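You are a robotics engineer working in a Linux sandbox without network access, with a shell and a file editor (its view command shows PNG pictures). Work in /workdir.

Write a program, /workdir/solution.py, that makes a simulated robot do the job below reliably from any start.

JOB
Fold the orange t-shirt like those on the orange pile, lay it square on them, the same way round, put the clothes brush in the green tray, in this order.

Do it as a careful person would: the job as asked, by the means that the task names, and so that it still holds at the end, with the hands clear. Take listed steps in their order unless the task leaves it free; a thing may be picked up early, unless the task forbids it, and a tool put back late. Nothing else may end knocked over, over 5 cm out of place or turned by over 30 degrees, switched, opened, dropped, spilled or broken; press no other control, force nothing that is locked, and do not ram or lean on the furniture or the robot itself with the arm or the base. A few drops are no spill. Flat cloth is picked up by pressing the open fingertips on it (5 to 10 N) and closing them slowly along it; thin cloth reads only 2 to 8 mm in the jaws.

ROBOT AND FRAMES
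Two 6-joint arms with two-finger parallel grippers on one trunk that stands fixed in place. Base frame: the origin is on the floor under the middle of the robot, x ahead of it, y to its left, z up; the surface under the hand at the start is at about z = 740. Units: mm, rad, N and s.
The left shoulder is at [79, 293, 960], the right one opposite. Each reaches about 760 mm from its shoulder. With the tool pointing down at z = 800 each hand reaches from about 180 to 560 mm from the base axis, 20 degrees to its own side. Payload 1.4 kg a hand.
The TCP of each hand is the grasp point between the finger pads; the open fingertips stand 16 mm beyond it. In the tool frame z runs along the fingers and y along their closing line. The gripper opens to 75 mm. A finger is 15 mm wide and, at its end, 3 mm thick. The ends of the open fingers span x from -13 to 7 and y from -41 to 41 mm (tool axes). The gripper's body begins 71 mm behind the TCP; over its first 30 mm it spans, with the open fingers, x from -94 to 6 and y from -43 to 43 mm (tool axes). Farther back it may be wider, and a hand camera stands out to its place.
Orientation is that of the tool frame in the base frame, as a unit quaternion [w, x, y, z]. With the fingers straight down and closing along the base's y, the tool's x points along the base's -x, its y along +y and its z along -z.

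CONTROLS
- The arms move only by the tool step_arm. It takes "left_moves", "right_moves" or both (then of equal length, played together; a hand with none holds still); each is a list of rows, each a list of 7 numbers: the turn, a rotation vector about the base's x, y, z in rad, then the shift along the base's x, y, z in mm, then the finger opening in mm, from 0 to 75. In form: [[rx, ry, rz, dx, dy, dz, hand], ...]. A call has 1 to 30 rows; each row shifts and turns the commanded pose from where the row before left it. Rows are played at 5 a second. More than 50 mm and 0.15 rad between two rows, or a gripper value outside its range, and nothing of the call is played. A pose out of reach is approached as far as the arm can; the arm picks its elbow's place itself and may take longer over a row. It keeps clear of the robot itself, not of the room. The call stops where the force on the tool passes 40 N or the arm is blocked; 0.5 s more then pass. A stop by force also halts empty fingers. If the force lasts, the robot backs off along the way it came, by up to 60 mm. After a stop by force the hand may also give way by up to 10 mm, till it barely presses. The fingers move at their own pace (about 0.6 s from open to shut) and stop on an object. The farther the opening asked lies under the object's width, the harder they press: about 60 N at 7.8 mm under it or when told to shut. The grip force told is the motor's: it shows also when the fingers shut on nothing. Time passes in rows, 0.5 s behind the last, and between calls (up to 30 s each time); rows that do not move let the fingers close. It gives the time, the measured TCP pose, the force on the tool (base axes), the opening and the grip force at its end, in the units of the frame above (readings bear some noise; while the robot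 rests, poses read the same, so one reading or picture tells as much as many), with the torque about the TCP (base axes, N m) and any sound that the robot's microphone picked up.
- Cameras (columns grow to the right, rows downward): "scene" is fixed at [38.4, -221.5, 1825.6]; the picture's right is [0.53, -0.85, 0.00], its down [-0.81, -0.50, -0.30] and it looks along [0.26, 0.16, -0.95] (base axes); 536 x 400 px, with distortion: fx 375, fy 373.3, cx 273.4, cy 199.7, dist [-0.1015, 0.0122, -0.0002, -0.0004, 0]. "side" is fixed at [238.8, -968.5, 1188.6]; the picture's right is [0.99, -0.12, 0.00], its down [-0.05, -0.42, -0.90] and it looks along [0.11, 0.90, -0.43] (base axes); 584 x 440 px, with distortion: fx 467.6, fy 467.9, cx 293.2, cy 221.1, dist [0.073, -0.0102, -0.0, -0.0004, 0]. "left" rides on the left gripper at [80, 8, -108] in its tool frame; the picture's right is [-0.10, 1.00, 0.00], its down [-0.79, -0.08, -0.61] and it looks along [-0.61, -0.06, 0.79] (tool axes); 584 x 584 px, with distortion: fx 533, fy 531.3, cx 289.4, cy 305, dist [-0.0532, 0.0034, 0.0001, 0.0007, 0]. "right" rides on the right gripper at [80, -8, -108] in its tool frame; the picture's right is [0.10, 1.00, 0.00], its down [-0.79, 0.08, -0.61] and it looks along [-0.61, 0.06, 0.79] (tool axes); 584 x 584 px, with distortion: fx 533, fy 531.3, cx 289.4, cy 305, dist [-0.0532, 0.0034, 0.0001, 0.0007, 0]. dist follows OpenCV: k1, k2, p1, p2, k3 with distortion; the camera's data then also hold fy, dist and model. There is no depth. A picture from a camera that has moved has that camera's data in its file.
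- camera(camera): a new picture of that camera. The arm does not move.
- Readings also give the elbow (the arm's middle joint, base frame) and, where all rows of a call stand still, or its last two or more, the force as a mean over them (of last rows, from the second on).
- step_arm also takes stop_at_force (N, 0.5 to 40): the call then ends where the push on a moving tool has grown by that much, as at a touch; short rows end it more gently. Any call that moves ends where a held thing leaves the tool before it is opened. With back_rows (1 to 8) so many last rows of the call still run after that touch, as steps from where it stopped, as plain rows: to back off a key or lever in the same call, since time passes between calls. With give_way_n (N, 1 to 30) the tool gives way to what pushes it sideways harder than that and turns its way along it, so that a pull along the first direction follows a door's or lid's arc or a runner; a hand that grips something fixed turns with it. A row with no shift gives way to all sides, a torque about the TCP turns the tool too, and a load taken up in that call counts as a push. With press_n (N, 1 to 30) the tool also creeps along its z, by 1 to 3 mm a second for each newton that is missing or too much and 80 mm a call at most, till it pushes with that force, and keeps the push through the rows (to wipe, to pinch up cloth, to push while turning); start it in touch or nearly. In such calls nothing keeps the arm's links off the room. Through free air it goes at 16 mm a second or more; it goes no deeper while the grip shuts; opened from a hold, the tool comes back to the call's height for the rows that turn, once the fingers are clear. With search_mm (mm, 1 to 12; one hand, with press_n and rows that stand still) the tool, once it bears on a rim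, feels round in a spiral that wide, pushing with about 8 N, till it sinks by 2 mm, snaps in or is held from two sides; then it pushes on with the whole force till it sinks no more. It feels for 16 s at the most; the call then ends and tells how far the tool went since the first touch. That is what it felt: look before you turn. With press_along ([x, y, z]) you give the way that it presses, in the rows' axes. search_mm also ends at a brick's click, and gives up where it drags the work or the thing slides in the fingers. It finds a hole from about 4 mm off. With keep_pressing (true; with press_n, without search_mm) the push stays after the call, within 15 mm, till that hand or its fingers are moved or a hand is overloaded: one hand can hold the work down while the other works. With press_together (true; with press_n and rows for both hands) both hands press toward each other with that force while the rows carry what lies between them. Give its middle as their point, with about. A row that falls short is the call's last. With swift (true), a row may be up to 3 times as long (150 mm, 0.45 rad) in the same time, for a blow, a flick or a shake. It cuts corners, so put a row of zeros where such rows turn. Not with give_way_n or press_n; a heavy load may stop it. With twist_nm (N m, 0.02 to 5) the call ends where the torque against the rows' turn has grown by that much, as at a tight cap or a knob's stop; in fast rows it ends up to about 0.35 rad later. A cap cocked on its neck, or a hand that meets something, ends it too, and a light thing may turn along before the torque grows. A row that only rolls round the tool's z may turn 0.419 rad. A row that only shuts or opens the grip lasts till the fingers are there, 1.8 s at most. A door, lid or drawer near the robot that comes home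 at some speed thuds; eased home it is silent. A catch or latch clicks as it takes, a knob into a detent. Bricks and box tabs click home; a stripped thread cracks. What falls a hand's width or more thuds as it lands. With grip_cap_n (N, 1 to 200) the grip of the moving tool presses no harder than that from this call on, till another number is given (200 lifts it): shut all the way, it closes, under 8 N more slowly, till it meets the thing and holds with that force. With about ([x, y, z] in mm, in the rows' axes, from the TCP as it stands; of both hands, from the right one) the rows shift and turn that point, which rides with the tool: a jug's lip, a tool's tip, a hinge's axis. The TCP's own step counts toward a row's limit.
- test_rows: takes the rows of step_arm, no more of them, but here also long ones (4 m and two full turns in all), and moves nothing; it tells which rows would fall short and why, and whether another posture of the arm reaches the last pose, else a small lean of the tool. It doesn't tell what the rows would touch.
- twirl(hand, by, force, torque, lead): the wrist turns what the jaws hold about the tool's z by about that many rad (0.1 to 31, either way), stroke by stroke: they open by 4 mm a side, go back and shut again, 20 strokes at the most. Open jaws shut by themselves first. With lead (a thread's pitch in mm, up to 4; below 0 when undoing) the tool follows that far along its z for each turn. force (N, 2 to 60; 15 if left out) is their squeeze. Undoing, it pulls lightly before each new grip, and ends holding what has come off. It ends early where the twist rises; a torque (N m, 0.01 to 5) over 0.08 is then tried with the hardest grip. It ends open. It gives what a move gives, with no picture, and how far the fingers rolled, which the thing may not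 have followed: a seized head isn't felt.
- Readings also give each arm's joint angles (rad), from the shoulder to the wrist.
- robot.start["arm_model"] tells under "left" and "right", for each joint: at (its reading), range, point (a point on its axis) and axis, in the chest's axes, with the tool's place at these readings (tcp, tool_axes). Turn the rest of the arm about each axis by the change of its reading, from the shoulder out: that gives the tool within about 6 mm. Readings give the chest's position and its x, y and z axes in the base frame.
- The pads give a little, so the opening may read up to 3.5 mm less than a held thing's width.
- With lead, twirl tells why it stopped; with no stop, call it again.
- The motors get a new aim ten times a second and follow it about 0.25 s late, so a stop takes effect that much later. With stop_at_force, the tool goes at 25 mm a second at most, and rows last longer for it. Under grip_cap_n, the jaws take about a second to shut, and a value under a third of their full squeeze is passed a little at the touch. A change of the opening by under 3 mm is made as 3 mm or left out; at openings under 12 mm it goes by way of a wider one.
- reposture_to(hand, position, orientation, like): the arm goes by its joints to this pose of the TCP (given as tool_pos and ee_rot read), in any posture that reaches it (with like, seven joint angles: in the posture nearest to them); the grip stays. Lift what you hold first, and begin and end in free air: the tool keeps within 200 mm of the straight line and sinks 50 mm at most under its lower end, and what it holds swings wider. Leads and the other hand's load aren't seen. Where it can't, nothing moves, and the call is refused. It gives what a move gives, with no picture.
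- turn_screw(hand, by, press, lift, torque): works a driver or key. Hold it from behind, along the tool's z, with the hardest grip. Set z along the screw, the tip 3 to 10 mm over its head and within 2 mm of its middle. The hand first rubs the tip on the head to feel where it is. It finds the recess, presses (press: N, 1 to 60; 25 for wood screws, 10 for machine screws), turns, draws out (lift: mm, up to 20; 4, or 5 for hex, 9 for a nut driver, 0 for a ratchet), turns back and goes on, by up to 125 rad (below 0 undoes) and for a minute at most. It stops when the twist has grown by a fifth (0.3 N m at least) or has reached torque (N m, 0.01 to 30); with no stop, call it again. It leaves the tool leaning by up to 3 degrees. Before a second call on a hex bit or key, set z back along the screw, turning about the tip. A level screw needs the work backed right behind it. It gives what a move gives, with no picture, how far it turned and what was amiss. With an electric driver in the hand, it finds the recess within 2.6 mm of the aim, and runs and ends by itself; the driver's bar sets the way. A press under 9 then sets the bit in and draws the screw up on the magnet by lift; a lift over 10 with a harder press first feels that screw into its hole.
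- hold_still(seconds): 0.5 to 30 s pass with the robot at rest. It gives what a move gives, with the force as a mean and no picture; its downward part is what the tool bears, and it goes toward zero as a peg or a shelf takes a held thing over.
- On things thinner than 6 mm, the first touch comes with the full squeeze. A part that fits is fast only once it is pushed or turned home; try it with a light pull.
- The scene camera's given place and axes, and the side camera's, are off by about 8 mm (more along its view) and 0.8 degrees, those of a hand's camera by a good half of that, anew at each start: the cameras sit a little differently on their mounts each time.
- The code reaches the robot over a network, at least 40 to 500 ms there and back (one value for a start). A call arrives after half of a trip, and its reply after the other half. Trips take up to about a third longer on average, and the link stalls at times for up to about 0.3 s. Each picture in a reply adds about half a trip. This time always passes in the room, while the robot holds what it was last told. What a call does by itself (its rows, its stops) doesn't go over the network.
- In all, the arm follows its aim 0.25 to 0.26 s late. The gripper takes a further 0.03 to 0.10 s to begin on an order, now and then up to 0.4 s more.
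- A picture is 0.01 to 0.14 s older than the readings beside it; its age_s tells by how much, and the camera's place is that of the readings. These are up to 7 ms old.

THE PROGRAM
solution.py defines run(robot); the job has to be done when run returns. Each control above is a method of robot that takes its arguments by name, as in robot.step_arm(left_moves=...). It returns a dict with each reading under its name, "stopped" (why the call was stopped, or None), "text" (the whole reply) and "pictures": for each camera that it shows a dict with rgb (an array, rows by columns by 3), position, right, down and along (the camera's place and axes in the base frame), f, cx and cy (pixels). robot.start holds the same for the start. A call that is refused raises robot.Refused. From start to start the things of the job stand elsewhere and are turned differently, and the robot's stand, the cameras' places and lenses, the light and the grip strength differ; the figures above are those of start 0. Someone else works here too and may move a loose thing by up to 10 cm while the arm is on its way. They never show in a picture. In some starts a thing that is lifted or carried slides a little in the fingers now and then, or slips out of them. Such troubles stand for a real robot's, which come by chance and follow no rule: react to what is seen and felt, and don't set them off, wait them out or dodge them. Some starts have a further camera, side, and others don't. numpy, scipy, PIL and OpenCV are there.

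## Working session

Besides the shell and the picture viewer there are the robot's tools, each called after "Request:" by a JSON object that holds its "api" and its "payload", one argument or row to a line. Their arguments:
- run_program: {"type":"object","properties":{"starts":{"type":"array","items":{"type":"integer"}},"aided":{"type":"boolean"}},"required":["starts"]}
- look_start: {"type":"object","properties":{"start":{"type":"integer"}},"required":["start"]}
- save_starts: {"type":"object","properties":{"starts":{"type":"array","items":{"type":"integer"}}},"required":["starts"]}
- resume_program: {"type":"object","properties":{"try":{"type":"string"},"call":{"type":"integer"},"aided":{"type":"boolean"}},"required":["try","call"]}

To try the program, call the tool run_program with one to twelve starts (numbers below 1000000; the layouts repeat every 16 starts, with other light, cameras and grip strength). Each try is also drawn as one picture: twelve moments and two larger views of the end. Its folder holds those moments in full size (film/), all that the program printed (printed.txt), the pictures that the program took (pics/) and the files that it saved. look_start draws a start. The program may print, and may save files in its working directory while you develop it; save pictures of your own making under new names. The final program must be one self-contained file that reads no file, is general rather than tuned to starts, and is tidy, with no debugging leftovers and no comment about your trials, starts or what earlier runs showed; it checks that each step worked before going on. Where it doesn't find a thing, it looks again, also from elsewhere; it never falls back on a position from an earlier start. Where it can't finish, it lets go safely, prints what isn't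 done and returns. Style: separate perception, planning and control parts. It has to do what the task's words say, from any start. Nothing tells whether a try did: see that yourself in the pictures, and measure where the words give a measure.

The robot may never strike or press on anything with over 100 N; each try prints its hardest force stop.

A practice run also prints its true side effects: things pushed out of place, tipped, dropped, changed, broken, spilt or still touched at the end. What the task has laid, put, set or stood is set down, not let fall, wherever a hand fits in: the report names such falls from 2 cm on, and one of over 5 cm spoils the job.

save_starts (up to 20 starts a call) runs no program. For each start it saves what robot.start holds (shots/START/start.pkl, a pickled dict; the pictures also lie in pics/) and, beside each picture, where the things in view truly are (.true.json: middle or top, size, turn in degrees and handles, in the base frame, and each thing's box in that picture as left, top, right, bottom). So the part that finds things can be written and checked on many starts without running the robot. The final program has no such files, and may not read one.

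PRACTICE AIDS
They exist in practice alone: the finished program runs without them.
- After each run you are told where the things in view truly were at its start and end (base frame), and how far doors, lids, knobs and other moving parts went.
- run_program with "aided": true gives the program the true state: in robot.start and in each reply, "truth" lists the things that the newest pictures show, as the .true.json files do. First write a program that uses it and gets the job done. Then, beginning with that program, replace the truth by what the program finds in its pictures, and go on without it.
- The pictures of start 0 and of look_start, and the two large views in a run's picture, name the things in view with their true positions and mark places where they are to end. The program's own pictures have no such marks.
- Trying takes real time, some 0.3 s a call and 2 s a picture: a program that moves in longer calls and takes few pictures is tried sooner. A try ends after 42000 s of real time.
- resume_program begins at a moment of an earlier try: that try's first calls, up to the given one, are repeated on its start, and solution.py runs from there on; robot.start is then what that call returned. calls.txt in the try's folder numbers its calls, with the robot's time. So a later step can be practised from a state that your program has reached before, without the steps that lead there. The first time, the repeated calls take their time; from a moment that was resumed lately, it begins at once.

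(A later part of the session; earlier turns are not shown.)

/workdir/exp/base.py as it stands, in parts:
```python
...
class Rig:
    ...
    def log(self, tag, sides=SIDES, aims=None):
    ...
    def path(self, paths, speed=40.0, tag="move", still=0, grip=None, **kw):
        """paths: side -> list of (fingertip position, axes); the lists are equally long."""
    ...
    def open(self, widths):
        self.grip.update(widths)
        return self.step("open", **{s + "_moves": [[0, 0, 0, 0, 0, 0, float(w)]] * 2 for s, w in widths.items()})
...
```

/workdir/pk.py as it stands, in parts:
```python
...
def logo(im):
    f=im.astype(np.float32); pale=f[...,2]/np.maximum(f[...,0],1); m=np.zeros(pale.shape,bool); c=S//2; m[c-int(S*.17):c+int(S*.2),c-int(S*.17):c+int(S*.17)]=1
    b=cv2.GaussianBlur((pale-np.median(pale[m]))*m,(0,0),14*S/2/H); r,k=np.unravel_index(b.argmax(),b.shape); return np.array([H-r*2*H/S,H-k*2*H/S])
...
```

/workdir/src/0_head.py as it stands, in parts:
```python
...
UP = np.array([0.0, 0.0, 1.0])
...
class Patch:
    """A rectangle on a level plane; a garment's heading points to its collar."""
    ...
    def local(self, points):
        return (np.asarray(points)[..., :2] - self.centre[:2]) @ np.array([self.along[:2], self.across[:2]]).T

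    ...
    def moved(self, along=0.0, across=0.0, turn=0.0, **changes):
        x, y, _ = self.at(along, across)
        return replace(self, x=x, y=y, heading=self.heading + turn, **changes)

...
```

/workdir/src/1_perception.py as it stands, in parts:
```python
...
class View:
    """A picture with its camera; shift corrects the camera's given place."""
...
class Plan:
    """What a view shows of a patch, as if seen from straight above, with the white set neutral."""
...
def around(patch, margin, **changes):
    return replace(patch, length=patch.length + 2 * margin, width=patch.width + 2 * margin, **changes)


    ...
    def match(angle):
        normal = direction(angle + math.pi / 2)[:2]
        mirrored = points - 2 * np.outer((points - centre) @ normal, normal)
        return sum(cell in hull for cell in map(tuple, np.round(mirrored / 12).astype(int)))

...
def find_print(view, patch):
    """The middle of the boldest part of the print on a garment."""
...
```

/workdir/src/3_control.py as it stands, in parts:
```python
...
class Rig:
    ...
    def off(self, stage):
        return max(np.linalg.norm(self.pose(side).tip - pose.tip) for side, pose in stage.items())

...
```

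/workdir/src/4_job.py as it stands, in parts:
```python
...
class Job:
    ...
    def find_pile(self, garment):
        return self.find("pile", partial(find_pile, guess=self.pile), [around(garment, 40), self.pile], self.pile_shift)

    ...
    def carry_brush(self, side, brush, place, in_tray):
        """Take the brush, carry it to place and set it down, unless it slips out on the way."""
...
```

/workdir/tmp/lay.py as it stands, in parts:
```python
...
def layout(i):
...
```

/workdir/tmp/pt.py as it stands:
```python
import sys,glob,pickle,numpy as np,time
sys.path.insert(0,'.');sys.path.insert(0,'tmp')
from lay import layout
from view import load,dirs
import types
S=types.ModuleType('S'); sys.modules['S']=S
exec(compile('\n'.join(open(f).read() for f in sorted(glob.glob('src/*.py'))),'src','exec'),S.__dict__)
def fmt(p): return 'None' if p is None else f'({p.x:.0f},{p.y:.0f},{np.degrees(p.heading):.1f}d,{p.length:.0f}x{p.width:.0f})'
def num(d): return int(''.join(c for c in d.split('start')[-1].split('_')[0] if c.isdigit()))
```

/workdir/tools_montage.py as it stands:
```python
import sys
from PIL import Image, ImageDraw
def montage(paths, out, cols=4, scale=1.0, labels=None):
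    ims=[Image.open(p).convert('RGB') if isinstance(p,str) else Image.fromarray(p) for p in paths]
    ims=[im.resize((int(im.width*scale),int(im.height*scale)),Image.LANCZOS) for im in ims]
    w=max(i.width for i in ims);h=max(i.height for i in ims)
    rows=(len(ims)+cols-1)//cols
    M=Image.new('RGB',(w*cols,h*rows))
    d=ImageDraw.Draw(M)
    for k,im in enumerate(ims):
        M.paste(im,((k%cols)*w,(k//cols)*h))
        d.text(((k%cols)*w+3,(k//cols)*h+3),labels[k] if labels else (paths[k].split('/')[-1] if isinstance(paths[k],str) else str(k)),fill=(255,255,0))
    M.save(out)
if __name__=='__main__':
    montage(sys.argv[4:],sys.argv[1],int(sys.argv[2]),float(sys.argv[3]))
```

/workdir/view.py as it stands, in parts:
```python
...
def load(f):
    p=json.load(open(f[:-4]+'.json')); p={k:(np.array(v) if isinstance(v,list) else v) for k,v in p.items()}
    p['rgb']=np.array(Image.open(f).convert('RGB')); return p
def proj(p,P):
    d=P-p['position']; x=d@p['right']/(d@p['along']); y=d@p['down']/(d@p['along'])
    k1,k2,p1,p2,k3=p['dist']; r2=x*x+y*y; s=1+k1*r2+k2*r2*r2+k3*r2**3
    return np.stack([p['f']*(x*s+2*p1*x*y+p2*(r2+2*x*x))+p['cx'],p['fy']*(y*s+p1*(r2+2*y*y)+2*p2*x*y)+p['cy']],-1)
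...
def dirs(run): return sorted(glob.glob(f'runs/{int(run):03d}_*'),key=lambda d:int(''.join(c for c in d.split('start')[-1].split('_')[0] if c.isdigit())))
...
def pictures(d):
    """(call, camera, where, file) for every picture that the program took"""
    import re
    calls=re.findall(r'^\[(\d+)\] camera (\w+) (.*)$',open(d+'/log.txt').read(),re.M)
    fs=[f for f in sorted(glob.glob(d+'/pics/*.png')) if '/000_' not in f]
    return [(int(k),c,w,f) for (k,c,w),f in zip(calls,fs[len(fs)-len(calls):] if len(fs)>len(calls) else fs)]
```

View /workdir/tmp/a.png

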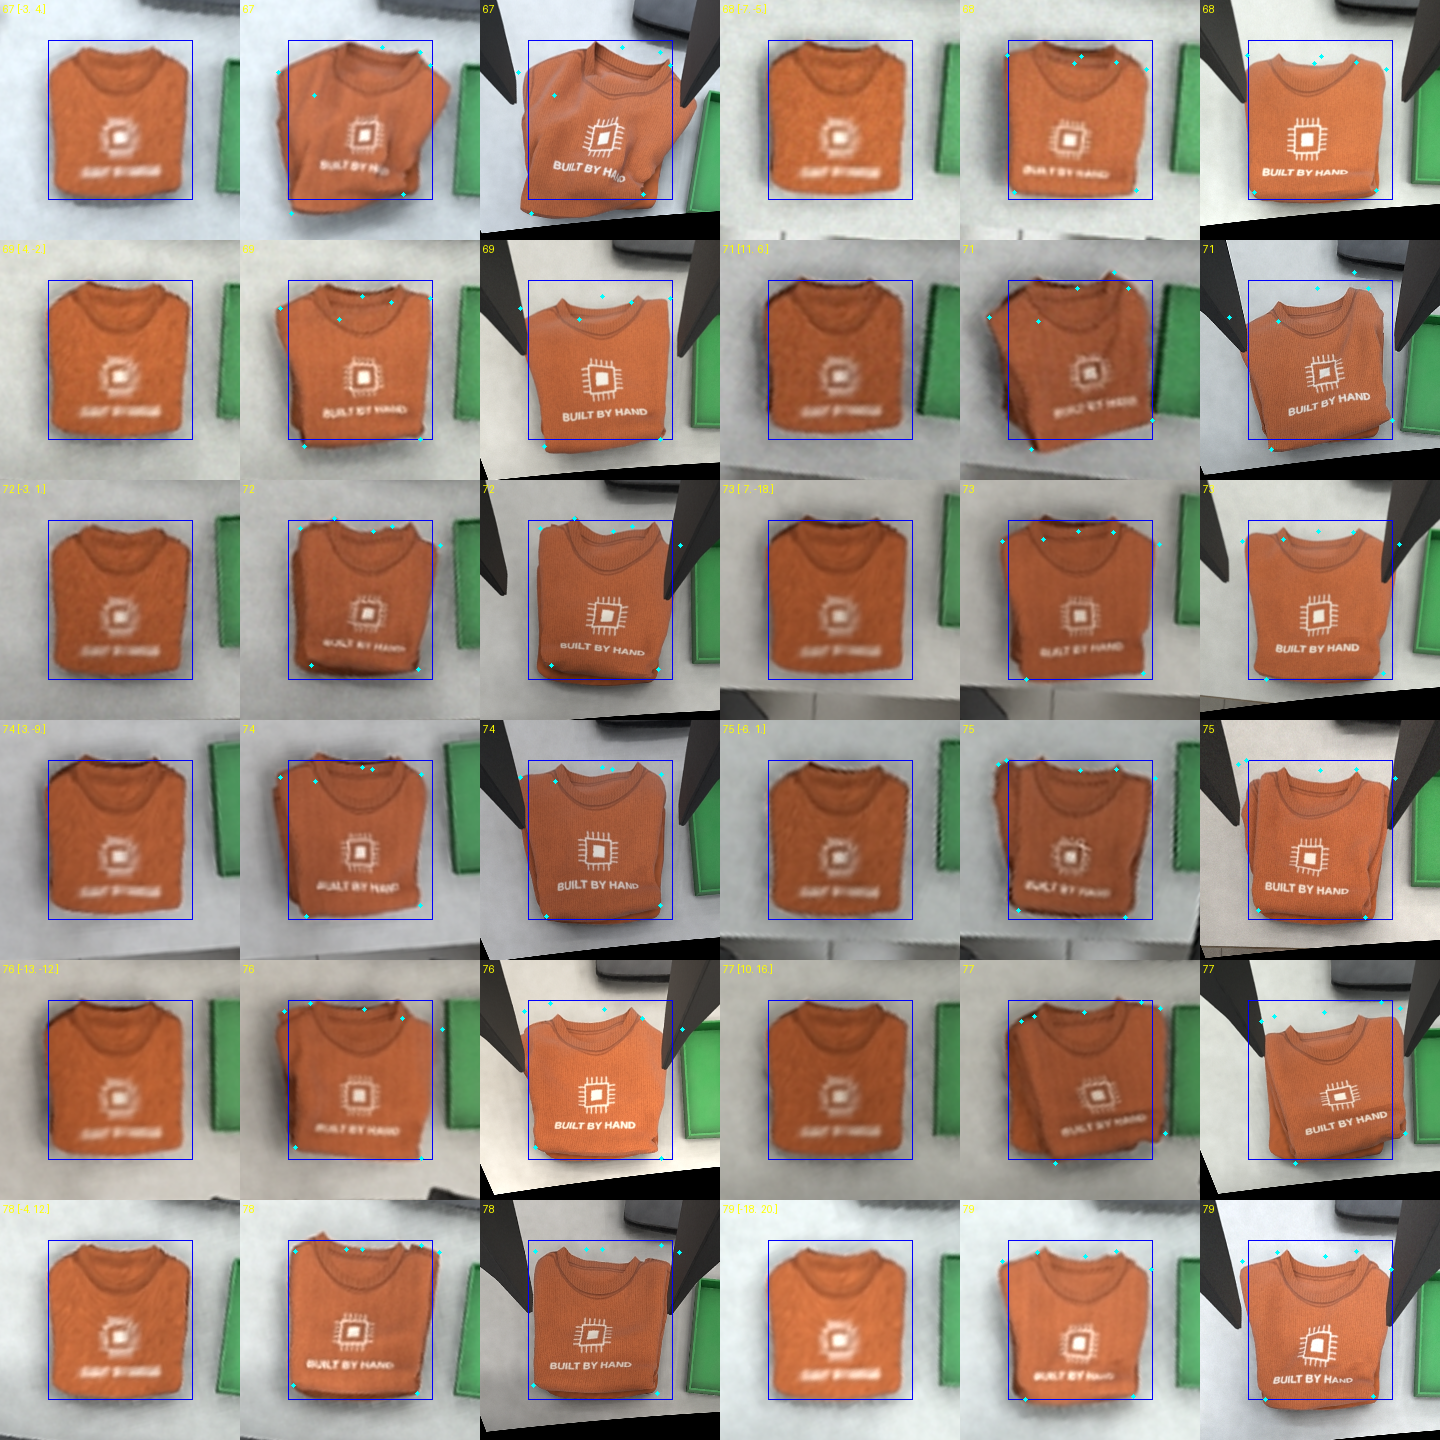

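```bash
cd /workdir && cat > tmp/held.py <<'E'
import sys,os,re,ast,numpy as np,cv2
sys.path.insert(0,'.');sys.path.insert(0,'tmp')
from view import load,proj,dirs,pictures
from tools_montage import montage
from lay import layout
S=240;H=170
def grid(f,pc,F,z,off=(0,0)):
    a,b=np.meshgrid(np.linspace(H,-H,S),np.linspace(H,-H,S),indexing='ij')
    P=np.dstack([pc+np.dstack([a+off[0],b+off[1]])@F,a*0+z]); p=load(f); uv=proj(p,P).astype(np.float32)
    return cv2.remap(p['rgb'],uv[...,0],uv[...,1],cv2.INTER_CUBIC)
ims=[];lab=[]
for d in dirs(sys.argv[1]):
    n=int(d.split('start')[-1])
    pl=layout(n%16)['folded orange t-shirt']; pc=np.array(pl['centre'][:2]); th=np.radians(pl['yaw']+90); F=np.array([[np.cos(th),np.sin(th)],[-np.sin(th),np.cos(th)]])
    P=pictures(d)
    cov=[f for k,c,w,f in P if c=='scene' and w.startswith('lay_on_pile')]
    for f in (cov[0],cov[-2]): ims.append(grid(f,pc,F,805)); lab.append(str(n))
montage(ims,'tmp/a.png',6,1,lab)
E
python3 tmp/held.py 024
```

```text
(no output)
```

View /workdir/tmp/a.png

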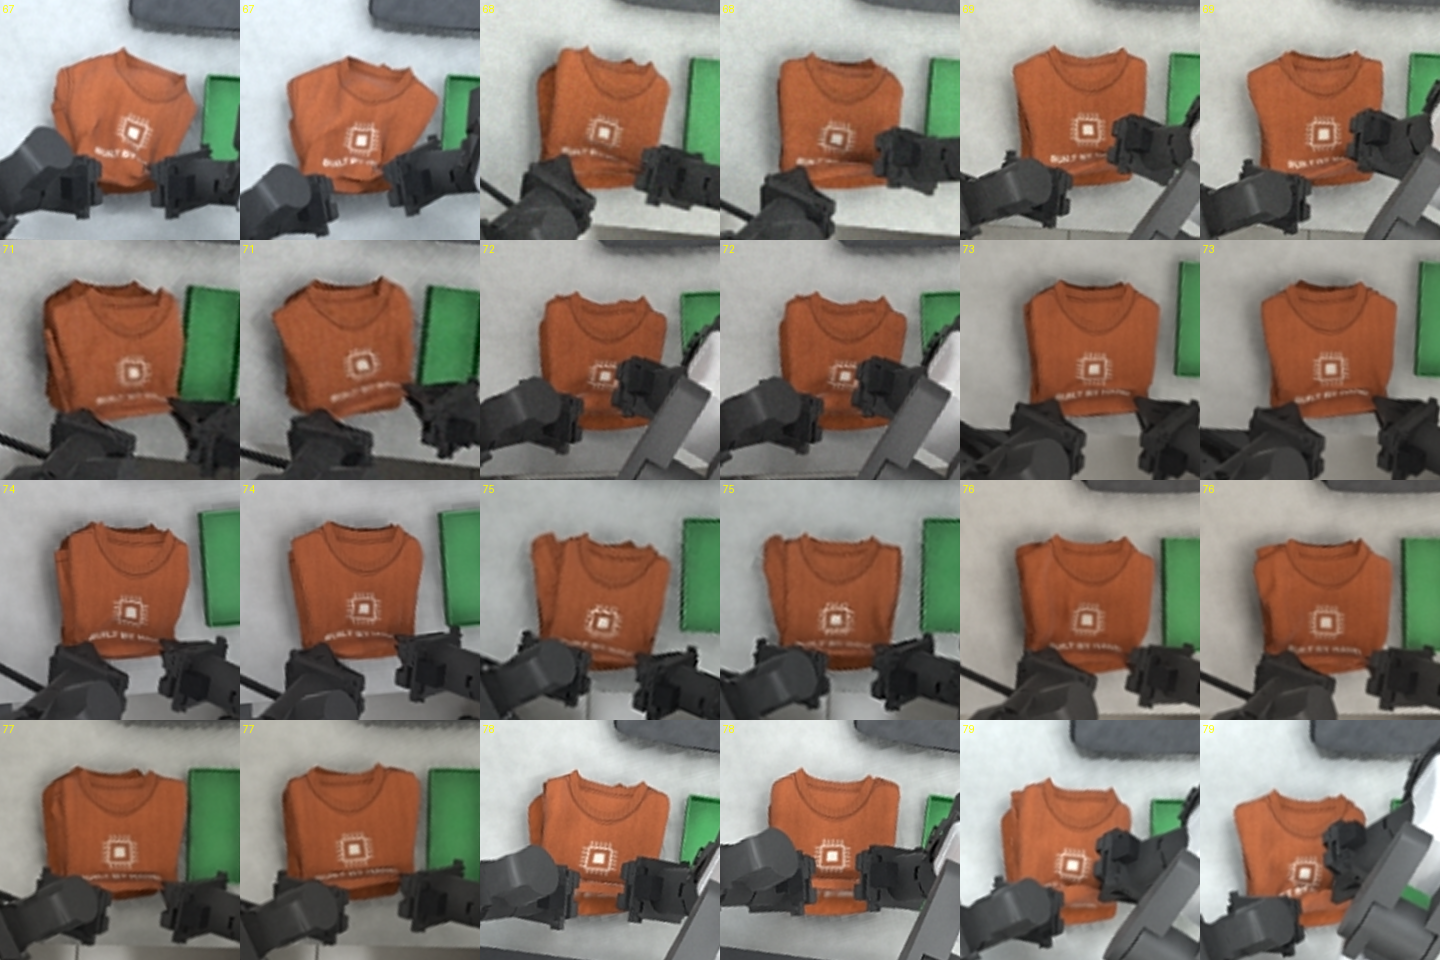

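```bash
cd /workdir && cat > tmp/rel.py <<'E'
"""rel.py RUNS: truth while held vs after release"""
import sys,re,ast,numpy as np
sys.path.insert(0,'.');sys.path.insert(0,'tmp')
from view import *
from lay import layout
def I(a): return ','.join(f'{x:.0f}' for x in np.ravel(a))
def hands(l): 
    return {m[0]:(np.array(m[1].split(),float),np.array(m[2].split(),float)) for m in re.findall(r'\| ([lr])\d+ \[([-\d ]+)\] \[([-\d ]+)\]',l)}
for run in sys.argv[1:]:
  for d in dirs(run):
    n=int(d.split('start')[-1]); pl=layout(n%16)['folded orange t-shirt']; pc=np.array(pl['centre'][:2]); th=np.radians(pl['yaw']+90); F=np.array([[np.cos(th),np.sin(th)],[-np.sin(th),np.cos(th)]])
    L=open(d+'/log.txt').read().split('\n'); rows=[]; H={}
    for i,l in enumerate(L):
        if ' t=' in l: H.update(hands(l))
        if re.match(r'\[\d+\] camera scene lay_on',l) and L[i+1].startswith('{'):
            t=ast.literal_eval(L[i+1]); C=np.array(t['corners']); c=(C[:,:2]-pc)@F.T
            near=sorted([k for k in range(4) if c[k,0]<0],key=lambda k:-c[k,1]); far=sorted([k for k in range(4) if c[k,0]>=0],key=lambda k:-c[k,1])
            rows.append((f"near {' '.join(I(c[k])+'/'+I(C[k,2]) for k in near)} far {' '.join(I(c[k]) for k in far)} neck {I(F@(np.array(t['neck'][:2])-pc))} top {t['top_z']:.0f}", f"L {I(F@(H['l'][0][:2]-pc))},{H['l'][0][2]:.0f} R {I(F@(H['r'][0][:2]-pc))},{H['r'][0][2]:.0f}"))
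    if len(rows)>1: print(n,rows[-2][0],rows[-2][1],'\n  ',rows[-1][0])
E
python3 tmp/rel.py 024; grep -n "lay_on" runs/024_start77/log.txt | cut -c1-200 | tail -12;  grep -n "lay_on" runs/024_start67/log.txt | cut -c1-200 | head -24
```

```text
67 near -106,80/826 -59,-71/797 far 61,99 80,-79 neck 87,-33 top 839 L -89,68,805 R -77,-42,807 
   near -116,85/805 -93,-55/816 far 59,102 85,-75 neck 91,-28 top 830
68 near -72,81/794 -74,-72/793 far 87,84 68,-80 neck 82,-8 top 830 L -81,40,820 R -69,-47,803 
   near -91,82/795 -88,-71/802 far 80,90 63,-83 neck 79,-2 top 817
69 near -93,69/822 -80,-79/792 far 63,100 75,-89 neck 79,-4 top 834 L -81,51,810 R -75,-57,800 
   near -109,69/800 -99,-76/803 far 64,100 76,-88 neck 80,-3 top 816
71 near -93,67/835 -55,-89/814 far 52,113 108,-43 neck 86,3 top 839 L -71,58,808 R -53,-66,801 
   near -112,61/803 -76,-90/806 far 53,113 109,-44 neck 89,3 top 825
72 near -62,68/792 -74,-73/797 far 89,74 67,-102 neck 85,-16 top 824 L -68,38,808 R -71,-55,798 
   near -82,61/800 -86,-74/793 far 89,74 68,-101 neck 86,-17 top 816
73 near -79,74/822 -72,-74/830 far 73,96 69,-100 neck 86,3 top 835 L -73,51,810 R -69,-60,803 
   near -100,66/806 -92,-79/804 far 73,96 69,-100 neck 86,2 top 817
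74 near -70,79/795 -68,-75/805 far 77,101 81,-77 neck 90,-3 top 828 L -72,49,809 R -61,-47,799 
   near -96,66/794 -82,-76/794 far 78,100 82,-77 neck 90,-3 top 816
75 near -69,78/789 -68,-78/811 far 94,101 82,-94 neck 88,-2 top 829 L -71,45,806 R -65,-53,801 
   near -89,77/793 -97,-56/806 far 94,101 77,-94 neck 87,-1 top 819
76 near -69,76/810 -83,-79/803 far 86,94 63,-104 neck 87,-6 top 825 L -77,36,814 R -73,-53,801 
   near -85,80/803 -98,-76/799 far 86,95 63,-103 neck 88,-6 top 824
77 near -83,59/816 -65,-98/799 far 78,77 82,-102 neck 84,-0 top 822 L -75,38,806 R -65,-72,798 
   near -104,31/793 -67,-107/794 far 73,74 89,-101 neck 84,-5 top 816
78 near -66,79/806 -72,-79/800 far 81,81 87,-98 neck 89,-7 top 826 L -73,39,808 R -66,-59,800 
   near -82,84/803 -92,-72/803 far 85,80 85,-99 neck 88,-3 top 814
79 near -77,74/801 -75,-65/787 far 73,97 63,-90 neck 80,-7 top 826 L -81,33,814 R -72,-47,799 
   near -99,69/785 -95,-67/810 far 73,97 63,-89 neck 80,-6 top 816
118:[73] hang<unload<lay_on_pile<inspect<stack_shirt t=195.7 cpu=0.4 | l2 [438 166 756] [-115   35    0] F=[ 1  0 -2] w=6.4 | r2 [402  74 739] [65 36  0] F=[ 1  2 -2] w=5.4
119:[74] haul<lay_on_pile<inspect<stack_shirt t=199.4 cpu=0.0 | l15 [441 170 995] [-104   55   13] F=[ 4 -2  0] w=6.4 | r15 [402  60 992] [64 58 -1] F=[ 1  3 -2] w=5.4
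120:[75] haul<lay_on_pile<inspect<stack_shirt t=204.2 cpu=0.0 | l21 [ 523 -169 1004] [-90  59  20] F=[-6  1 -2] w=6.4 | r21 [ 523 -279  996] [ 86  59 -17] F=[-2  6  0] w=5.1
121:[76] haul<lay_on_pile<inspect<stack_shirt t=209.9 cpu=0.0 | l25 [ 312 -189  808] [-88  45  19] F=[ 1 -1  3] w=6.4 | r25 [ 314 -296  797] [ 88  40 -13] F=[ 4  1 -1] w=5.1
122:[77] camera scene lay_on_pile<inspect<stack_shirt
126:[78] haul<lay_on_pile<inspect<stack_shirt t=215.1 cpu=0.4 | l20 [ 517 -176  998] [-86  58  18] F=[ 0 -5  0] w=6.4 | r20 [ 529 -291  994] [ 88  55 -20] F=[-1  6 -1] w=5.1
127:[79] haul<lay_on_pile<inspect<stack_shirt t=220.9 cpu=0.0 | l25 [ 312 -184  806] [-83  45  18] F=[-1 -1  2] w=6.4 | r25 [ 324 -294  798] [ 91  39 -11] F=[ 3  2 -1] w=5.1
128:[80] camera scene lay_on_pile<inspect<stack_shirt
132:[81] grip<lay_on_pile<inspect<stack_shirt t=222.6 cpu=0.0 | l2 [ 309 -171  796] [-83  41  18] F=[-2  2  2] w=30.4 | r2 [ 330 -306  793] [ 92  35 -12] F=[ 3  0 -1] w=30.1
133:[82] hang<lay_on_pile<inspect<stack_shirt t=224.4 cpu=0.0 | l5 [ 286 -155  878] [-84  33   0] F=[ 4 -6  1] w=30.4 | r5 [ 307 -317  876] [95 32  3] F=[ 0  0 -2] w=30.1
134:[83] hang<travel<lay_on_pile<inspect<stack_shirt t=229.1 cpu=0.0 | l20 [262 337 958] [10  5  0] F=[-2  0 -2] w=30.4 | r20 [ 262 -336  960] [-10   5   1] F=[-2  1 -2] w=30.1
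135:[84] camera scene lay_on_pile<inspect<stack_shirt
105:[66] camera scene find_pile<lay_on_pile<inspect<stack_shirt
109:[67] hang<travel<approach<take<lay_on_pile<inspec t=170.0 cpu=0.2 | l27 [545 192 783] [-111   30    1] F=[0 0 1] w=74.8 | r27 [502  95 778] [69 34  0] F=[-5 -2  2] w=75.0
110:[68] camera scene disturbed<approach<take<lay_on_pile<inspect<
114:[69] hang<pinch<take<lay_on_pile<inspect<stack_sh t=171.0 cpu=0.1 | l1 [545 192 753] [-111   31    0] F=[0 0 2] w=74.8 | r1 [502  97 757] [69 35  0] F=[4 1 6] w=75.0
115:[70] pinch<take<lay_on_pile<inspect<stack_shirt t=180.7 cpu=0.0 | l19 [532 192 744] [-110   34   -3] F=[ 1  3 17] w=3.6 | r19 [507 108 753] [70 39  0] F=[-3 -2 17] w=6.4
116:[71] grip<smooth_out<take<lay_on_pile<inspect<sta t=183.0 cpu=0.0 | l6 [560 183 748] [-111   34    4] F=[ 8 -1  8] w=74.4
117:[72] hang<unload<smooth_out<take<lay_on_pile<insp t=184.1 cpu=0.0 | l2 [547 193 760] [-111   32    0] F=[ 7  0 -1] w=74.8
118:[73] hang<pinch<take<lay_on_pile<inspect<stack_sh t=184.9 cpu=0.0 | l1 [545 192 757] [-111   31    0] F=[-4  0  0] w=74.8
119:[74] pinch<take<lay_on_pile<inspect<stack_shirt t=191.1 cpu=0.0 | l19 [535 192 743] [-110   33   -3] F=[-1  2 17] w=3.6
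120:[75] grip<smooth_out<take<lay_on_pile<inspect<sta t=193.3 cpu=0.0 | l6 [560 185 747] [-111   33    3] F=[ 2 -1  8] w=74.6
121:[76] hang<unload<smooth_out<take<lay_on_pile<insp t=194.4 cpu=0.0 | l2 [548 193 762] [-111   31    0] F=[ 9  0 -3] w=75.0
122:[77] hang<pinch<take<lay_on_pile<inspect<stack_sh t=195.2 cpu=0.0 | l1 [546 191 756] [-111   31    0] F=[-7  1  1] w=75.0
123:[78] pinch<take<lay_on_pile<inspect<stack_shirt t=205.7 cpu=0.0 | l19 [534 192 743] [-110   33   -3] F=[-2  4 18] w=5.0
124:[79] hang<unload<lay_on_pile<inspect<stack_shirt t=207.0 cpu=0.3 | l2 [543 194 752] [-111   32   -1] F=[ 2  1 -2] w=4.8 | r2 [503  98 759] [69 36  0] F=[-1  0 -2] w=6.2
125:[80] haul<lay_on_pile<inspect<stack_shirt t=209.7 cpu=0.0 | l10 [552 191 988] [-103   49   25] F=[-4 -2 -3] w=4.8 | r10 [496  86 987] [68 57 -1] F=[5 4 0] w=6.2
126:[81] haul<lay_on_pile<inspect<stack_shirt t=214.5 cpu=0.0 | l21 [624 -84 999] [-84  60  32] F=[-1  1  0] w=4.8 | r21 [ 626 -200  993] [ 91  58 -30] F=[-7  2 -2] w=6.2
127:[82] haul<lay_on_pile<inspect<stack_shirt t=220.2 cpu=0.0 | l25 [ 425 -116  809] [-86  43  18] F=[-2  3  1] w=4.6 | r25 [ 422 -227  802] [ 95  43 -19] F=[ 3 -2 -2] w=6.2
128:[83] camera scene lay_on_pile<inspect<stack_shirt
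132:[84] haul<lay_on_pile<inspect<stack_shirt t=225.5 cpu=0.5 | l20 [ 620 -118  995] [-74  61  28] F=[-3  2  0] w=4.6 | r20 [ 634 -224  985] [ 94  58 -38] F=[ 8 -1  2] w=6.2
133:[85] haul<lay_on_pile<inspect<stack_shirt t=231.1 cpu=0.0 | l24 [ 411 -102  806] [-75  43  19] F=[0 0 1] w=4.6 | r24 [ 432 -212  808] [105  43 -19] F=[1 0 0] w=6.0
134:[86] camera scene lay_on_pile<inspect<stack_shirt
138:[87] haul<lay_on_pile<inspect<stack_shirt t=236.2 cpu=0.5 | l19 [ 619 -120  996] [-74  61  27] F=[3 0 2] w=4.6 | r19 [ 635 -226  985] [ 94  58 -39] F=[ 7 -2  1] w=6.0
139:[88] haul<lay_on_pile<inspect<stack_shirt t=241.6 cpu=0.0 | l24 [ 402 -104  805] [-75  43  19] F=[-1  4  0] w=4.6 | r24 [ 422 -213  807] [105  43 -19] F=[ 4 -2  0] w=6.0
140:[89] camera scene lay_on_pile<inspect<stack_shirt
```

```bash
cd /workdir && cat > tmp/mp.py <<'E'
"""mp.py RUNS: mid pinches: attitude change, drift, width; spring on release"""
import sys,re,ast,numpy as np
sys.path.insert(0,'.');sys.path.insert(0,'tmp')
from view import *
def I(a): return ','.join(f'{x:.0f}' for x in np.ravel(a))
def hands(l): 
    return {m[0]:(np.array(m[1].split(),float),np.array(m[2].split(),float),float(m[3])) for m in re.findall(r'\| ([lr])\d+ \[([-\d ]+)\] \[([-\d ]+)\] F=\[[-\d ]+\] w=([\d.]+)',l)}
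for run in sys.argv[1:]:
  for d in dirs(run):
    n=int(d.split('start')[-1]); L=[l for l in open(d+'/log.txt').read().split('\n') if ' t=' in l]; out=f'{run} {n} L{n%16}'; seen=0
    for i,l in enumerate(L):
        if re.match(r'\[\d+\] pinch<take<lay',l) and not seen:
            seen=1; a,b=hands(L[i-1]),hands(l)
            for s in b:
                y=np.radians(a[s][1][0]); F=np.array([[np.cos(y),np.sin(y)],[-np.sin(y),np.cos(y)]]); base=np.array([60,300 if s=='l' else -300])
                out+=f" | {s} r{np.linalg.norm(a[s][0][:2]-base):.0f} att {I(a[s][1][1:])} d {I(b[s][1]-a[s][1])} drift {I(F@(b[s][0]-a[s][0])[:2])} z{b[s][0][2]:.0f} w{b[s][2]}"
            if 'STOP' in l: out+=' STOP'
        if re.match(r'\[\d+\] grip<lay_on',l):
            a,b=hands(L[i-1]),hands(l); out+=f" | spring {np.linalg.norm(b['l'][0]-b['r'][0])-np.linalg.norm(a['l'][0]-a['r'][0]):.0f}"
    print(out)
E
python3 tmp/mp.py 022 023 024
```

```text
022 33 L1 | l r454 att 34,0 d 0,3,3 drift 7,12 z746 w8.4 | r r508 att 34,0 d 1,6,-1 drift 25,-8 z744 w6.3 | spring 2
022 34 L2 | l r447 att 34,0 d 1,3,2 drift 9,6 z741 w7.0 | r r486 att 34,0 d 0,5,-1 drift 22,-7 z750 w7.4 | spring 1
022 35 L3 | l r515 att 21,1 d 2,-2,-3 drift -5,-16 z741 w4.3 | r r583 att 33,1 d 2,4,-2 drift 19,-6 z752 w6.1
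022 36 L4 | l r547 att 37,0 d 0,3,2 drift 7,8 z749 w7.3 | r r521 att 34,0 d 1,4,-2 drift 17,-9 z744 w7.0 | spring -0
022 37 L5 | l r488 att 34,0 d 1,3,-2 drift 9,-4 z740 w6.8 | r r467 att 34,0 d 1,5,-1 drift 20,-4 z744 w7.4 | spring 1
022 38 L6 | l r516 att 22,1 d 1,1,-3 drift 3,-11 z742 w7.0 | r r547 att 34,0 d 1,6,-1 drift 24,-3 z735 w6.0 | spring 4
022 39 L7 | l r397 att 29,0 d 1,2,-4 drift 7,-16 z745 w5.0 | r r534 att 34,0 d 1,9,-1 drift 36,-3 z737 w6.2
022 41 L9 | l r491 att 34,0 d 1,3,-1 drift 8,-5 z744 w8.4 | r r578 att 34,0 d 1,6,0 drift 23,-2 z744 w7.6 | spring 1
022 42 L10 | l r479 att 34,0 d 0,3,1 drift 9,2 z744 w7.4 | r r475 att 34,0 d 1,5,-1 drift 19,-5 z749 w7.2 | spring -1
022 44 L12 | l r488 att 34,0 d 1,4,2 drift 7,6 z750 w22.9 | r r481 att 34,0 d 0,7,-2 drift 26,-11 z748 w22.9 STOP | spring 7
022 46 L14 | l r390 att 34,0 d 1,5,1 drift 11,4 z748 w35.8 | r r496 att 34,0 d 1,8,0 drift 33,-2 z747 w35.1 STOP | spring 18
022 47 L15 | l r511 att 34,0 d 0,4,4 drift 9,15 z751 w9.4 | r r437 att 34,0 d 1,5,-1 drift 20,-8 z754 w12.9 STOP | spring 0
023 51 L3 | l r502 att 29,1 d 0,1,-1 drift -1,-1 z751 w75.1 | r r584 att 34,0 d 0,0,1 drift 3,-1 z757 w74.5 | spring 2
023 52 L4 | l r549 att 41,1 d 0,0,0 drift 1,2 z755 w74.8 | r r506 att 34,0 d 0,0,0 drift -1,2 z752 w74.6 | spring 1
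023 53 L5 | l r477 att 34,0 d 0,0,0 drift -2,-1 z753 w74.7 | r r457 att 34,0 d 0,0,0 drift -1,1 z752 w74.7 | spring 7
023 54 L6 | l r515 att 26,1 d 0,0,-1 drift 1,1 z753 w75.0 | r r562 att 34,0 d 0,0,0 drift 1,-2 z753 w75.0 | spring 2
023 55 L7 | l r391 att 32,0 d 0,0,0 drift 1,4 z753 w75.1 | r r520 att 34,0 d 0,0,0 drift 3,0 z753 w74.4 | spring -0
023 56 L8 | l r428 att 34,0 d 0,0,0 drift 0,0 z752 w74.8 | r r433 att 33,0 d 0,1,0 drift -0,4 z754 w75.0 | spring -1
023 58 L10 | l r485 att 34,0 d 0,0,0 drift -0,2 z753 w75.0 | r r477 att 33,0 d 1,1,0 drift -1,0 z753 w74.9 | spring 1
023 60 L12 | l r489 att 34,0 d 0,0,0 drift 2,-0 z754 w74.5 | r r487 att 34,0 d 0,0,0 drift 0,-1 z753 w74.8 | spring 5
023 61 L13 | l r393 att 34,0 d 0,0,0 drift -1,2 z754 w74.9 | r r498 att 34,0 d 0,0,0 drift 2,2 z752 w74.9 | spring 29
023 63 L15 | l r505 att 33,0 d 0,1,0 drift -0,1 z752 w74.8 | r r434 att 34,0 d 0,0,0 drift -1,-0 z753 w74.8 | spring 2
024 67 L3 | l r497 att 31,0 d 1,3,-3 drift 5,-12 z744 w3.6 | r r594 att 35,0 d 1,4,0 drift 12,-1 z753 w6.4 | spring -0
024 68 L4 | l r541 att 35,1 d 0,3,2 drift 5,10 z749 w7.6 | r r521 att 34,0 d 1,5,-2 drift 14,-9 z744 w7.1 | spring 4
024 69 L5 | l r483 att 34,0 d 1,3,-2 drift 7,-7 z740 w6.1 | r r464 att 34,0 d 1,6,-1 drift 18,-6 z745 w7.2 | spring 2
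024 71 L7 | l r398 att 34,0 d 1,3,0 drift 7,-1 z746 w6.3 | r r503 att 34,0 d 1,7,-1 drift 25,-4 z738 w6.9 | spring 7
024 72 L8 | l r431 att 34,0 d 0,4,2 drift 6,7 z746 w7.4 | r r408 att 34,0 d 1,5,0 drift 16,-0 z749 w7.4 | spring 0
024 73 L9 | l r493 att 33,0 d 1,3,-1 drift 5,-5 z745 w6.8 | r r589 att 34,0 d 1,6,0 drift 24,-4 z744 w6.5 | spring 1
024 74 L10 | l r485 att 34,0 d 1,5,1 drift 12,4 z748 w18.3 | r r485 att 34,0 d 1,7,-1 drift 23,-6 z754 w21.1 STOP | spring 3
024 75 L11 | l r456 att 34,0 d 0,3,2 drift 3,10 z747 w7.0 | r r549 att 34,0 d 1,6,-1 drift 22,-5 z743 w7.7 | spring 13
024 76 L12 | l r472 att 34,0 d 0,4,1 drift 7,5 z745 w7.5 | r r480 att 34,0 d 1,6,-1 drift 21,-7 z744 w7.2 | spring 5
024 77 L13 | l r402 att 34,0 d 1,3,-1 drift 7,-5 z744 w6.7 | r r502 att 34,0 d 1,7,-1 drift 25,-4 z732 w6.1 | spring 26
024 78 L14 | l r386 att 34,0 d 1,4,0 drift 8,2 z748 w24.3 | r r497 att 34,0 d 1,7,0 drift 25,-1 z747 w24.3 STOP | spring 11
024 79 L15 | l r495 att 34,0 d 0,3,2 drift 6,10 z746 w7.1 | r r429 att 34,0 d 0,5,-1 drift 15,-7 z751 w7.4 | spring -3
```

```bash
cd /workdir
cat > tmp/br.py <<'E'
import sys,re,ast,numpy as np
sys.path.insert(0,'.');sys.path.insert(0,'tmp')
from view import *
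from lay import layout
def I(a): return ','.join(f'{x:.0f}' for x in np.ravel(a))
for run in sys.argv[1:]:
  for d in dirs(run):
    n=int(d.split('start')[-1]); Ly=layout(n%16); tr=[v for k,v in Ly.items() if 'tray' in k][0]
    L=open(d+'/log.txt').read().split('\n'); cal=[]; b=None; seen=None; hand=None; stop=''
    for i,l in enumerate(L):
        m=re.match(r'   > touch_print (\w)\w+ (.*)',l)
        if m: cal.append(np.array(list(map(float,re.findall(r'-?[\d.]+',m[2])[3:5]))))
        if l.startswith('   brush'): b=np.array(list(map(float,re.findall(r'-?[\d.]+',l))))
        m=re.match(r'   > find tray \((.*?)\)',l)
        if m and hand is None: seen=np.array(list(map(float,re.findall(r'-?[\d.]+',m[1]))))
        m=re.match(r'\[\d+\] grip<carry_brush.*\| r\d+ \[([-\d ]+)\] \[([-\d ]+)\]',l)
        if m: hand=np.array(m[1].split(),float); att=m[2]
        if 'STOP' in l and 'carry_brush' in l: stop+=' '+re.search(r'STOP=(.{30})',l)[1]+re.search(r'\[[-\d ]+\] \[[-\d ]+\] F=\[[-\d ]+\]',l)[0]
    if hand is None or len(cal)<3: continue
    T=np.array(tr['centre'][:2])
    print(run,n,'brush-tray',I(b[:2]-T),f'z{b[2]:.0f} yaw{b[3]:.0f}','seen-tray',I(seen[:2]-T),'hand-brush',I(hand[:2]-b[:2]),'z',hand[2],att,'biasR',I((cal[1]-cal[2])/2),stop)
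E
python3 tmp/br.py 022 024
cat > tmp/lg.py <<'E'
import sys,re,ast,numpy as np,cv2
sys.path.insert(0,'.');sys.path.insert(0,'tmp')
from pt import *
from view import pictures
from dataclasses import replace
def I(a): return ','.join(f'{x:.0f}' for x in np.ravel(a))
def match(feature,bare,covered,patch,lift,cut=0):
    reach=36; search=S.around(patch,reach*1.5)
    t=feature(bare,search)[reach:-reach,reach:-reach]; laid=feature(covered,replace(search,z=patch.z+lift))
    if cut: laid=laid[:-cut]
    best=(0,None,None)
    for deg in range(-18,19,3):
        M=cv2.getRotationMatrix2D(((t.shape[1]-1)/2,(t.shape[0]-1)/2),deg,1.0)
        sc=cv2.matchTemplate(laid,cv2.warpAffine(t,M,t.shape[::-1],borderMode=cv2.BORDER_REPLICATE),cv2.TM_CCOEFF_NORMED)
        if sc.max()>best[0]: best=(sc.max(),(np.array(np.unravel_index(sc.argmax(),sc.shape))-reach)*1.5,deg)
    return best
def ink(view,patch):
    p=S.Plan(view,patch,1.5); return np.maximum(p.blue,0.3).astype(np.float32)
for run in sys.argv[1:]:
  for d in dirs(run):
    n=num(d); pl=layout(n%16)['folded orange t-shirt']; pc=np.array(pl['centre'][:2]); th=np.radians(pl['yaw']+90); F=np.array([[np.cos(th),np.sin(th)],[-np.sin(th),np.cos(th)]])
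    P=pictures(d); L=open(d+'/log.txt').read().split('\n')
    bare=[f for k,c,w,f in P if c=='scene' and w.startswith('find_pile')]
    cov=[(k,f) for k,c,w,f in P if c=='scene' and w.startswith('lay_on_pile')]
    if not cov: continue
    B=S.View(load(bare[-1])); pile=S.find_pile(B,S.Patch(*pc,th,190,170,778.)); logo=S.find_print(B,pile)
    for k,f in cov:
        C=S.View(load(f)); i=next(i for i,l in enumerate(L) if l.startswith(f'[{k}] '))
        t=ast.literal_eval(L[i+1]) if L[i+1].startswith('{') else None
        c=match(S.seams,B,C,pile.moved(along=pile.length/2-38,length=42.,width=108.),14,18)
        l=match(ink,B,C,replace(pile,x=logo[0],y=logo[1],length=54.,width=54.),32)
        tr=''
        if t:
            cs=(np.array(t['corners'])[:,:2]-pc)@F.T; near=cs[cs[:,0]<0]; near=near[np.argsort(-near[:,1])]; e=near[0]-near[-1]
            tr=f"true neck {I(F@(np.array(t['neck'][:2])-pc))} fold {near[:,1].mean():.0f} skew {np.degrees(np.arctan2(-e[0],e[1])):.0f}"
        print(n,k,f'collar {c[0]:.2f} {I(c[1])} {c[2]}d logo {l[0]:.2f} {I(l[1])} {l[2]}d | fold est {l[1][1]-(c[1][1]-l[1][1])*.75:.0f} |',tr, I(pile.local(logo)) if k==cov[0][0] else '')
E
python3 tmp/lg.py 024
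```

```text
022 33 brush-tray -5,5 z763 yaw90 seen-tray -3,-1 hand-brush 0,-1 z 754.0 1 0 0 biasR 1,-5  stopped in row 7 (left hand): [443 368 866] [36  0  0] F=[0 0 0]
022 34 brush-tray -8,16 z759 yaw-91 seen-tray -1,1 hand-brush 3,-7 z 750.0 0 0 0 biasR 2,-8 
022 36 brush-tray -4,7 z759 yaw-92 seen-tray -7,-2 hand-brush 0,-2 z 753.0  0 10  0 biasR -2,-8 
022 37 brush-tray 1,3 z759 yaw-91 seen-tray -2,2 hand-brush -3,-2 z 752.0 0 0 0 biasR 0,0 
022 38 brush-tray 0,-12 z759 yaw96 seen-tray -3,1 hand-brush -6,6 z 753.0 0 5 0 biasR 2,8 
022 41 brush-tray -4,-2 z759 yaw94 seen-tray -4,3 hand-brush -1,3 z 752.0 0 0 0 biasR 1,2 
022 42 brush-tray -3,19 z759 yaw89 seen-tray -4,7 hand-brush -1,-7 z 756.0 0 0 0 biasR -0,-5 
022 44 brush-tray 2,8 z759 yaw-94 seen-tray -4,2 hand-brush -2,1 z 748.0 0 0 0 biasR -3,-6 
022 46 brush-tray 0,-7 z759 yaw90 seen-tray -5,-6 hand-brush -3,2 z 754.0 0 0 0 biasR -2,-1 
022 47 brush-tray -1,19 z759 yaw-90 seen-tray -1,-1 hand-brush 0,-11 z 752.0 0 0 0 biasR -0,-8 
024 67 brush-tray -13,4 z759 yaw-84 seen-tray -4,6 hand-brush 6,0 z 749.0  0 20  0 biasR 5,2 
024 68 brush-tray -2,13 z759 yaw-92 seen-tray -4,2 hand-brush 0,-4 z 753.0  0 10  0 biasR -2,-8 
024 69 brush-tray -3,0 z759 yaw-91 seen-tray -4,-2 hand-brush -2,-2 z 753.0 0 0 0 biasR 0,-0 
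024 71 brush-tray 0,-10 z759 yaw89 seen-tray -1,-1 hand-brush -2,2 z 751.0 0 0 0 biasR -0,8 
024 72 brush-tray -7,10 z759 yaw92 seen-tray -7,1 hand-brush 0,-4 z 753.0 0 0 0 biasR 0,-6 
024 73 brush-tray -2,-5 z759 yaw93 seen-tray -2,-1 hand-brush -2,2 z 753.0 0 5 0 biasR 0,2 
024 74 brush-tray 4,8 z759 yaw89 seen-tray -1,1 hand-brush -3,-4 z 752.0 0 0 0 biasR -2,-4 
024 75 brush-tray -8,1 z759 yaw89 seen-tray -7,-1 hand-brush -3,0 z 752.0 -1  0  0 biasR 0,-2  stopped in row 5 (right hand):[401  -2 865] [0 0 0] F=[-1  0  0]
024 76 brush-tray 3,10 z759 yaw-93 seen-tray -1,2 hand-brush -3,-1 z 748.0 2 0 0 biasR -2,-7 
024 77 brush-tray 4,-26 z759 yaw-91 seen-tray -4,-13 hand-brush -6,9 z 761.0 0 0 0 biasR -2,5  stopped in row 5 (right hand):[ 402 -413  768] [0 0 0] F=[ 3 -1 -2]
024 78 brush-tray -5,-9 z759 yaw89 seen-tray -6,-9 hand-brush -1,2 z 750.0 0 0 0 biasR -2,-2  stopped in row 5 (left hand): [259 393 864] [91  0  0] F=[ 0  0 -1]
024 79 brush-tray 0,13 z759 yaw-90 seen-tray -5,-4 hand-brush -3,-9 z 756.0 0 0 0 biasR -1,-10 
67 83 collar 0.61 0,-52 -18d logo 0.77 6,-24 18d | fold est -3 | true neck 89,-57 fold 0 skew -1 -24,-0
67 86 collar 0.59 6,-34 6d logo 0.78 6,-6 3d | fold est 15 | true neck 96,-33 fold 13 skew 12 
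67 89 collar 0.59 -4,-30 0d logo 0.77 -6,-4 -9d | fold est 15 | true neck 87,-33 fold 4 skew 17 
67 95 collar 0.46 -3,-26 3d logo 0.89 -2,-4 -9d | fold est 11 | true neck 91,-28 fold 15 skew 9 
68 81 collar 0.77 4,-28 -3d logo 0.77 12,0 18d | fold est 21 | true neck 88,-27 fold -2 skew -6 -24,0
68 85 collar 0.70 -2,-4 -6d logo 0.81 4,10 18d | fold est 22 | true neck 82,-8 fold 4 skew -0 
68 89 collar 0.69 -4,6 -12d logo 0.93 -2,16 -9d | fold est 24 | true neck 79,-2 fold 6 skew 1 
69 76 collar 0.82 3,-15 3d logo 0.89 2,-8 -3d | fold est -2 | true neck 84,-13 fold -8 skew 3 -26,0
69 79 collar 0.78 -4,-4 3d logo 0.90 -4,-2 0d | fold est 1 | true neck 79,-4 fold -5 skew 5 
69 83 collar 0.73 -4,-4 3d logo 0.92 -3,-3 3d | fold est -2 | true neck 80,-3 fold -4 skew 4 
71 73 collar 0.56 -14,-34 6d logo 0.85 -8,-21 -18d | fold est -11 | true neck 76,-24 fold -17 skew 5 -26,-0
71 76 collar 0.60 -2,-3 6d logo 0.84 4,-4 -18d | fold est -6 | true neck 86,3 fold -11 skew 13 
71 80 collar 0.62 2,-2 6d logo 0.89 6,-6 6d | fold est -9 | true neck 89,3 fold -15 skew 14 
72 76 collar 0.73 0,-9 -3d logo 0.84 0,-9 18d | fold est -9 | true neck 85,-16 fold -3 skew -5 -24,2
72 80 collar 0.77 2,-12 0d logo 0.90 2,-8 -9d | fold est -4 | true neck 86,-17 fold -6 skew -2 
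73 74 collar 0.63 -3,-10 0d logo 0.85 2,-2 -3d | fold est 5 | true neck 88,-8 fold -2 skew 0 -26,0
73 77 collar 0.70 -3,-3 6d logo 0.89 2,3 -3d | fold est 8 | true neck 86,3 fold -0 skew 3 
73 81 collar 0.70 -2,-3 6d logo 0.92 3,2 0d | fold est 5 | true neck 86,2 fold -6 skew 3 
74 76 collar 0.60 -6,-18 -3d logo 0.80 3,-8 18d | fold est 0 | true neck 87,-17 fold -4 skew -3 -26,-0
74 79 collar 0.64 -2,-3 -3d logo 0.86 8,3 9d | fold est 8 | true neck 90,-3 fold 2 skew 1 
74 83 collar 0.68 2,-6 3d logo 0.89 8,3 -6d | fold est 10 | true neck 90,-3 fold -5 skew 6 
75 76 collar 0.79 -6,-20 -9d logo 0.90 -4,-4 -9d | fold est 7 | true neck 83,-26 fold -4 skew -8 -26,-0
75 79 collar 0.77 0,3 -3d logo 0.91 0,4 0d | fold est 6 | true neck 88,-2 fold 0 skew 0 
75 83 collar 0.82 -2,6 -6d logo 0.92 0,14 -6d | fold est 19 | true neck 87,-1 fold 10 skew -4 
76 75 collar 0.63 3,-16 6d logo 0.89 9,4 -15d | fold est 20 | true neck 93,-12 fold -3 skew -6 -26,-0
76 78 collar 0.70 -3,2 6d logo 0.91 3,9 3d | fold est 15 | true neck 85,7 fold -1 skew -1 
76 81 collar 0.63 -2,-9 3d logo 0.90 6,4 3d | fold est 15 | true neck 87,-6 fold -1 skew -5 
76 85 collar 0.60 0,-10 6d logo 0.93 6,4 -3d | fold est 16 | true neck 88,-6 fold 2 skew -5 
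77 77 collar 0.83 -8,-18 0d logo 0.90 -6,-15 3d | fold est -13 | true neck 78,-18 fold -23 skew 2 -26,0
77 80 collar 0.83 -3,-2 3d logo 0.90 -3,-8 3d | fold est -12 | true neck 84,-0 fold -19 skew 7 
77 84 collar 0.80 -2,-10 9d logo 0.84 2,-21 12d | fold est -29 | true neck 84,-5 fold -38 skew 15 
78 75 collar 0.74 -2,-24 -3d logo 0.84 -2,-10 -6d | fold est -0 | true neck 83,-26 fold -5 skew -7 -26,-0
78 78 collar 0.75 4,-4 -3d logo 0.85 2,-2 0d | fold est 1 | true neck 89,-7 fold -0 skew -2 
78 82 collar 0.76 4,2 -3d logo 0.84 2,9 -6d | fold est 15 | true neck 88,-3 fold 6 skew -3 
79 77 collar 0.65 8,-20 -9d logo 0.84 8,-10 18d | fold est -4 | true neck 93,-25 fold -3 skew -5 -24,-0
79 80 collar 0.67 -8,-14 6d logo 0.76 -8,-2 -3d | fold est 8 | true neck 77,-6 fold 0 skew 1 
79 84 collar 0.66 -4,2 -9d logo 0.75 -6,3 -3d | fold est 4 | true neck 80,-7 fold 5 skew 1 
79 88 collar 0.77 -6,-12 9d logo 0.92 -8,3 -15d | fold est 14 | true neck 80,-6 fold 1 skew 2 
```

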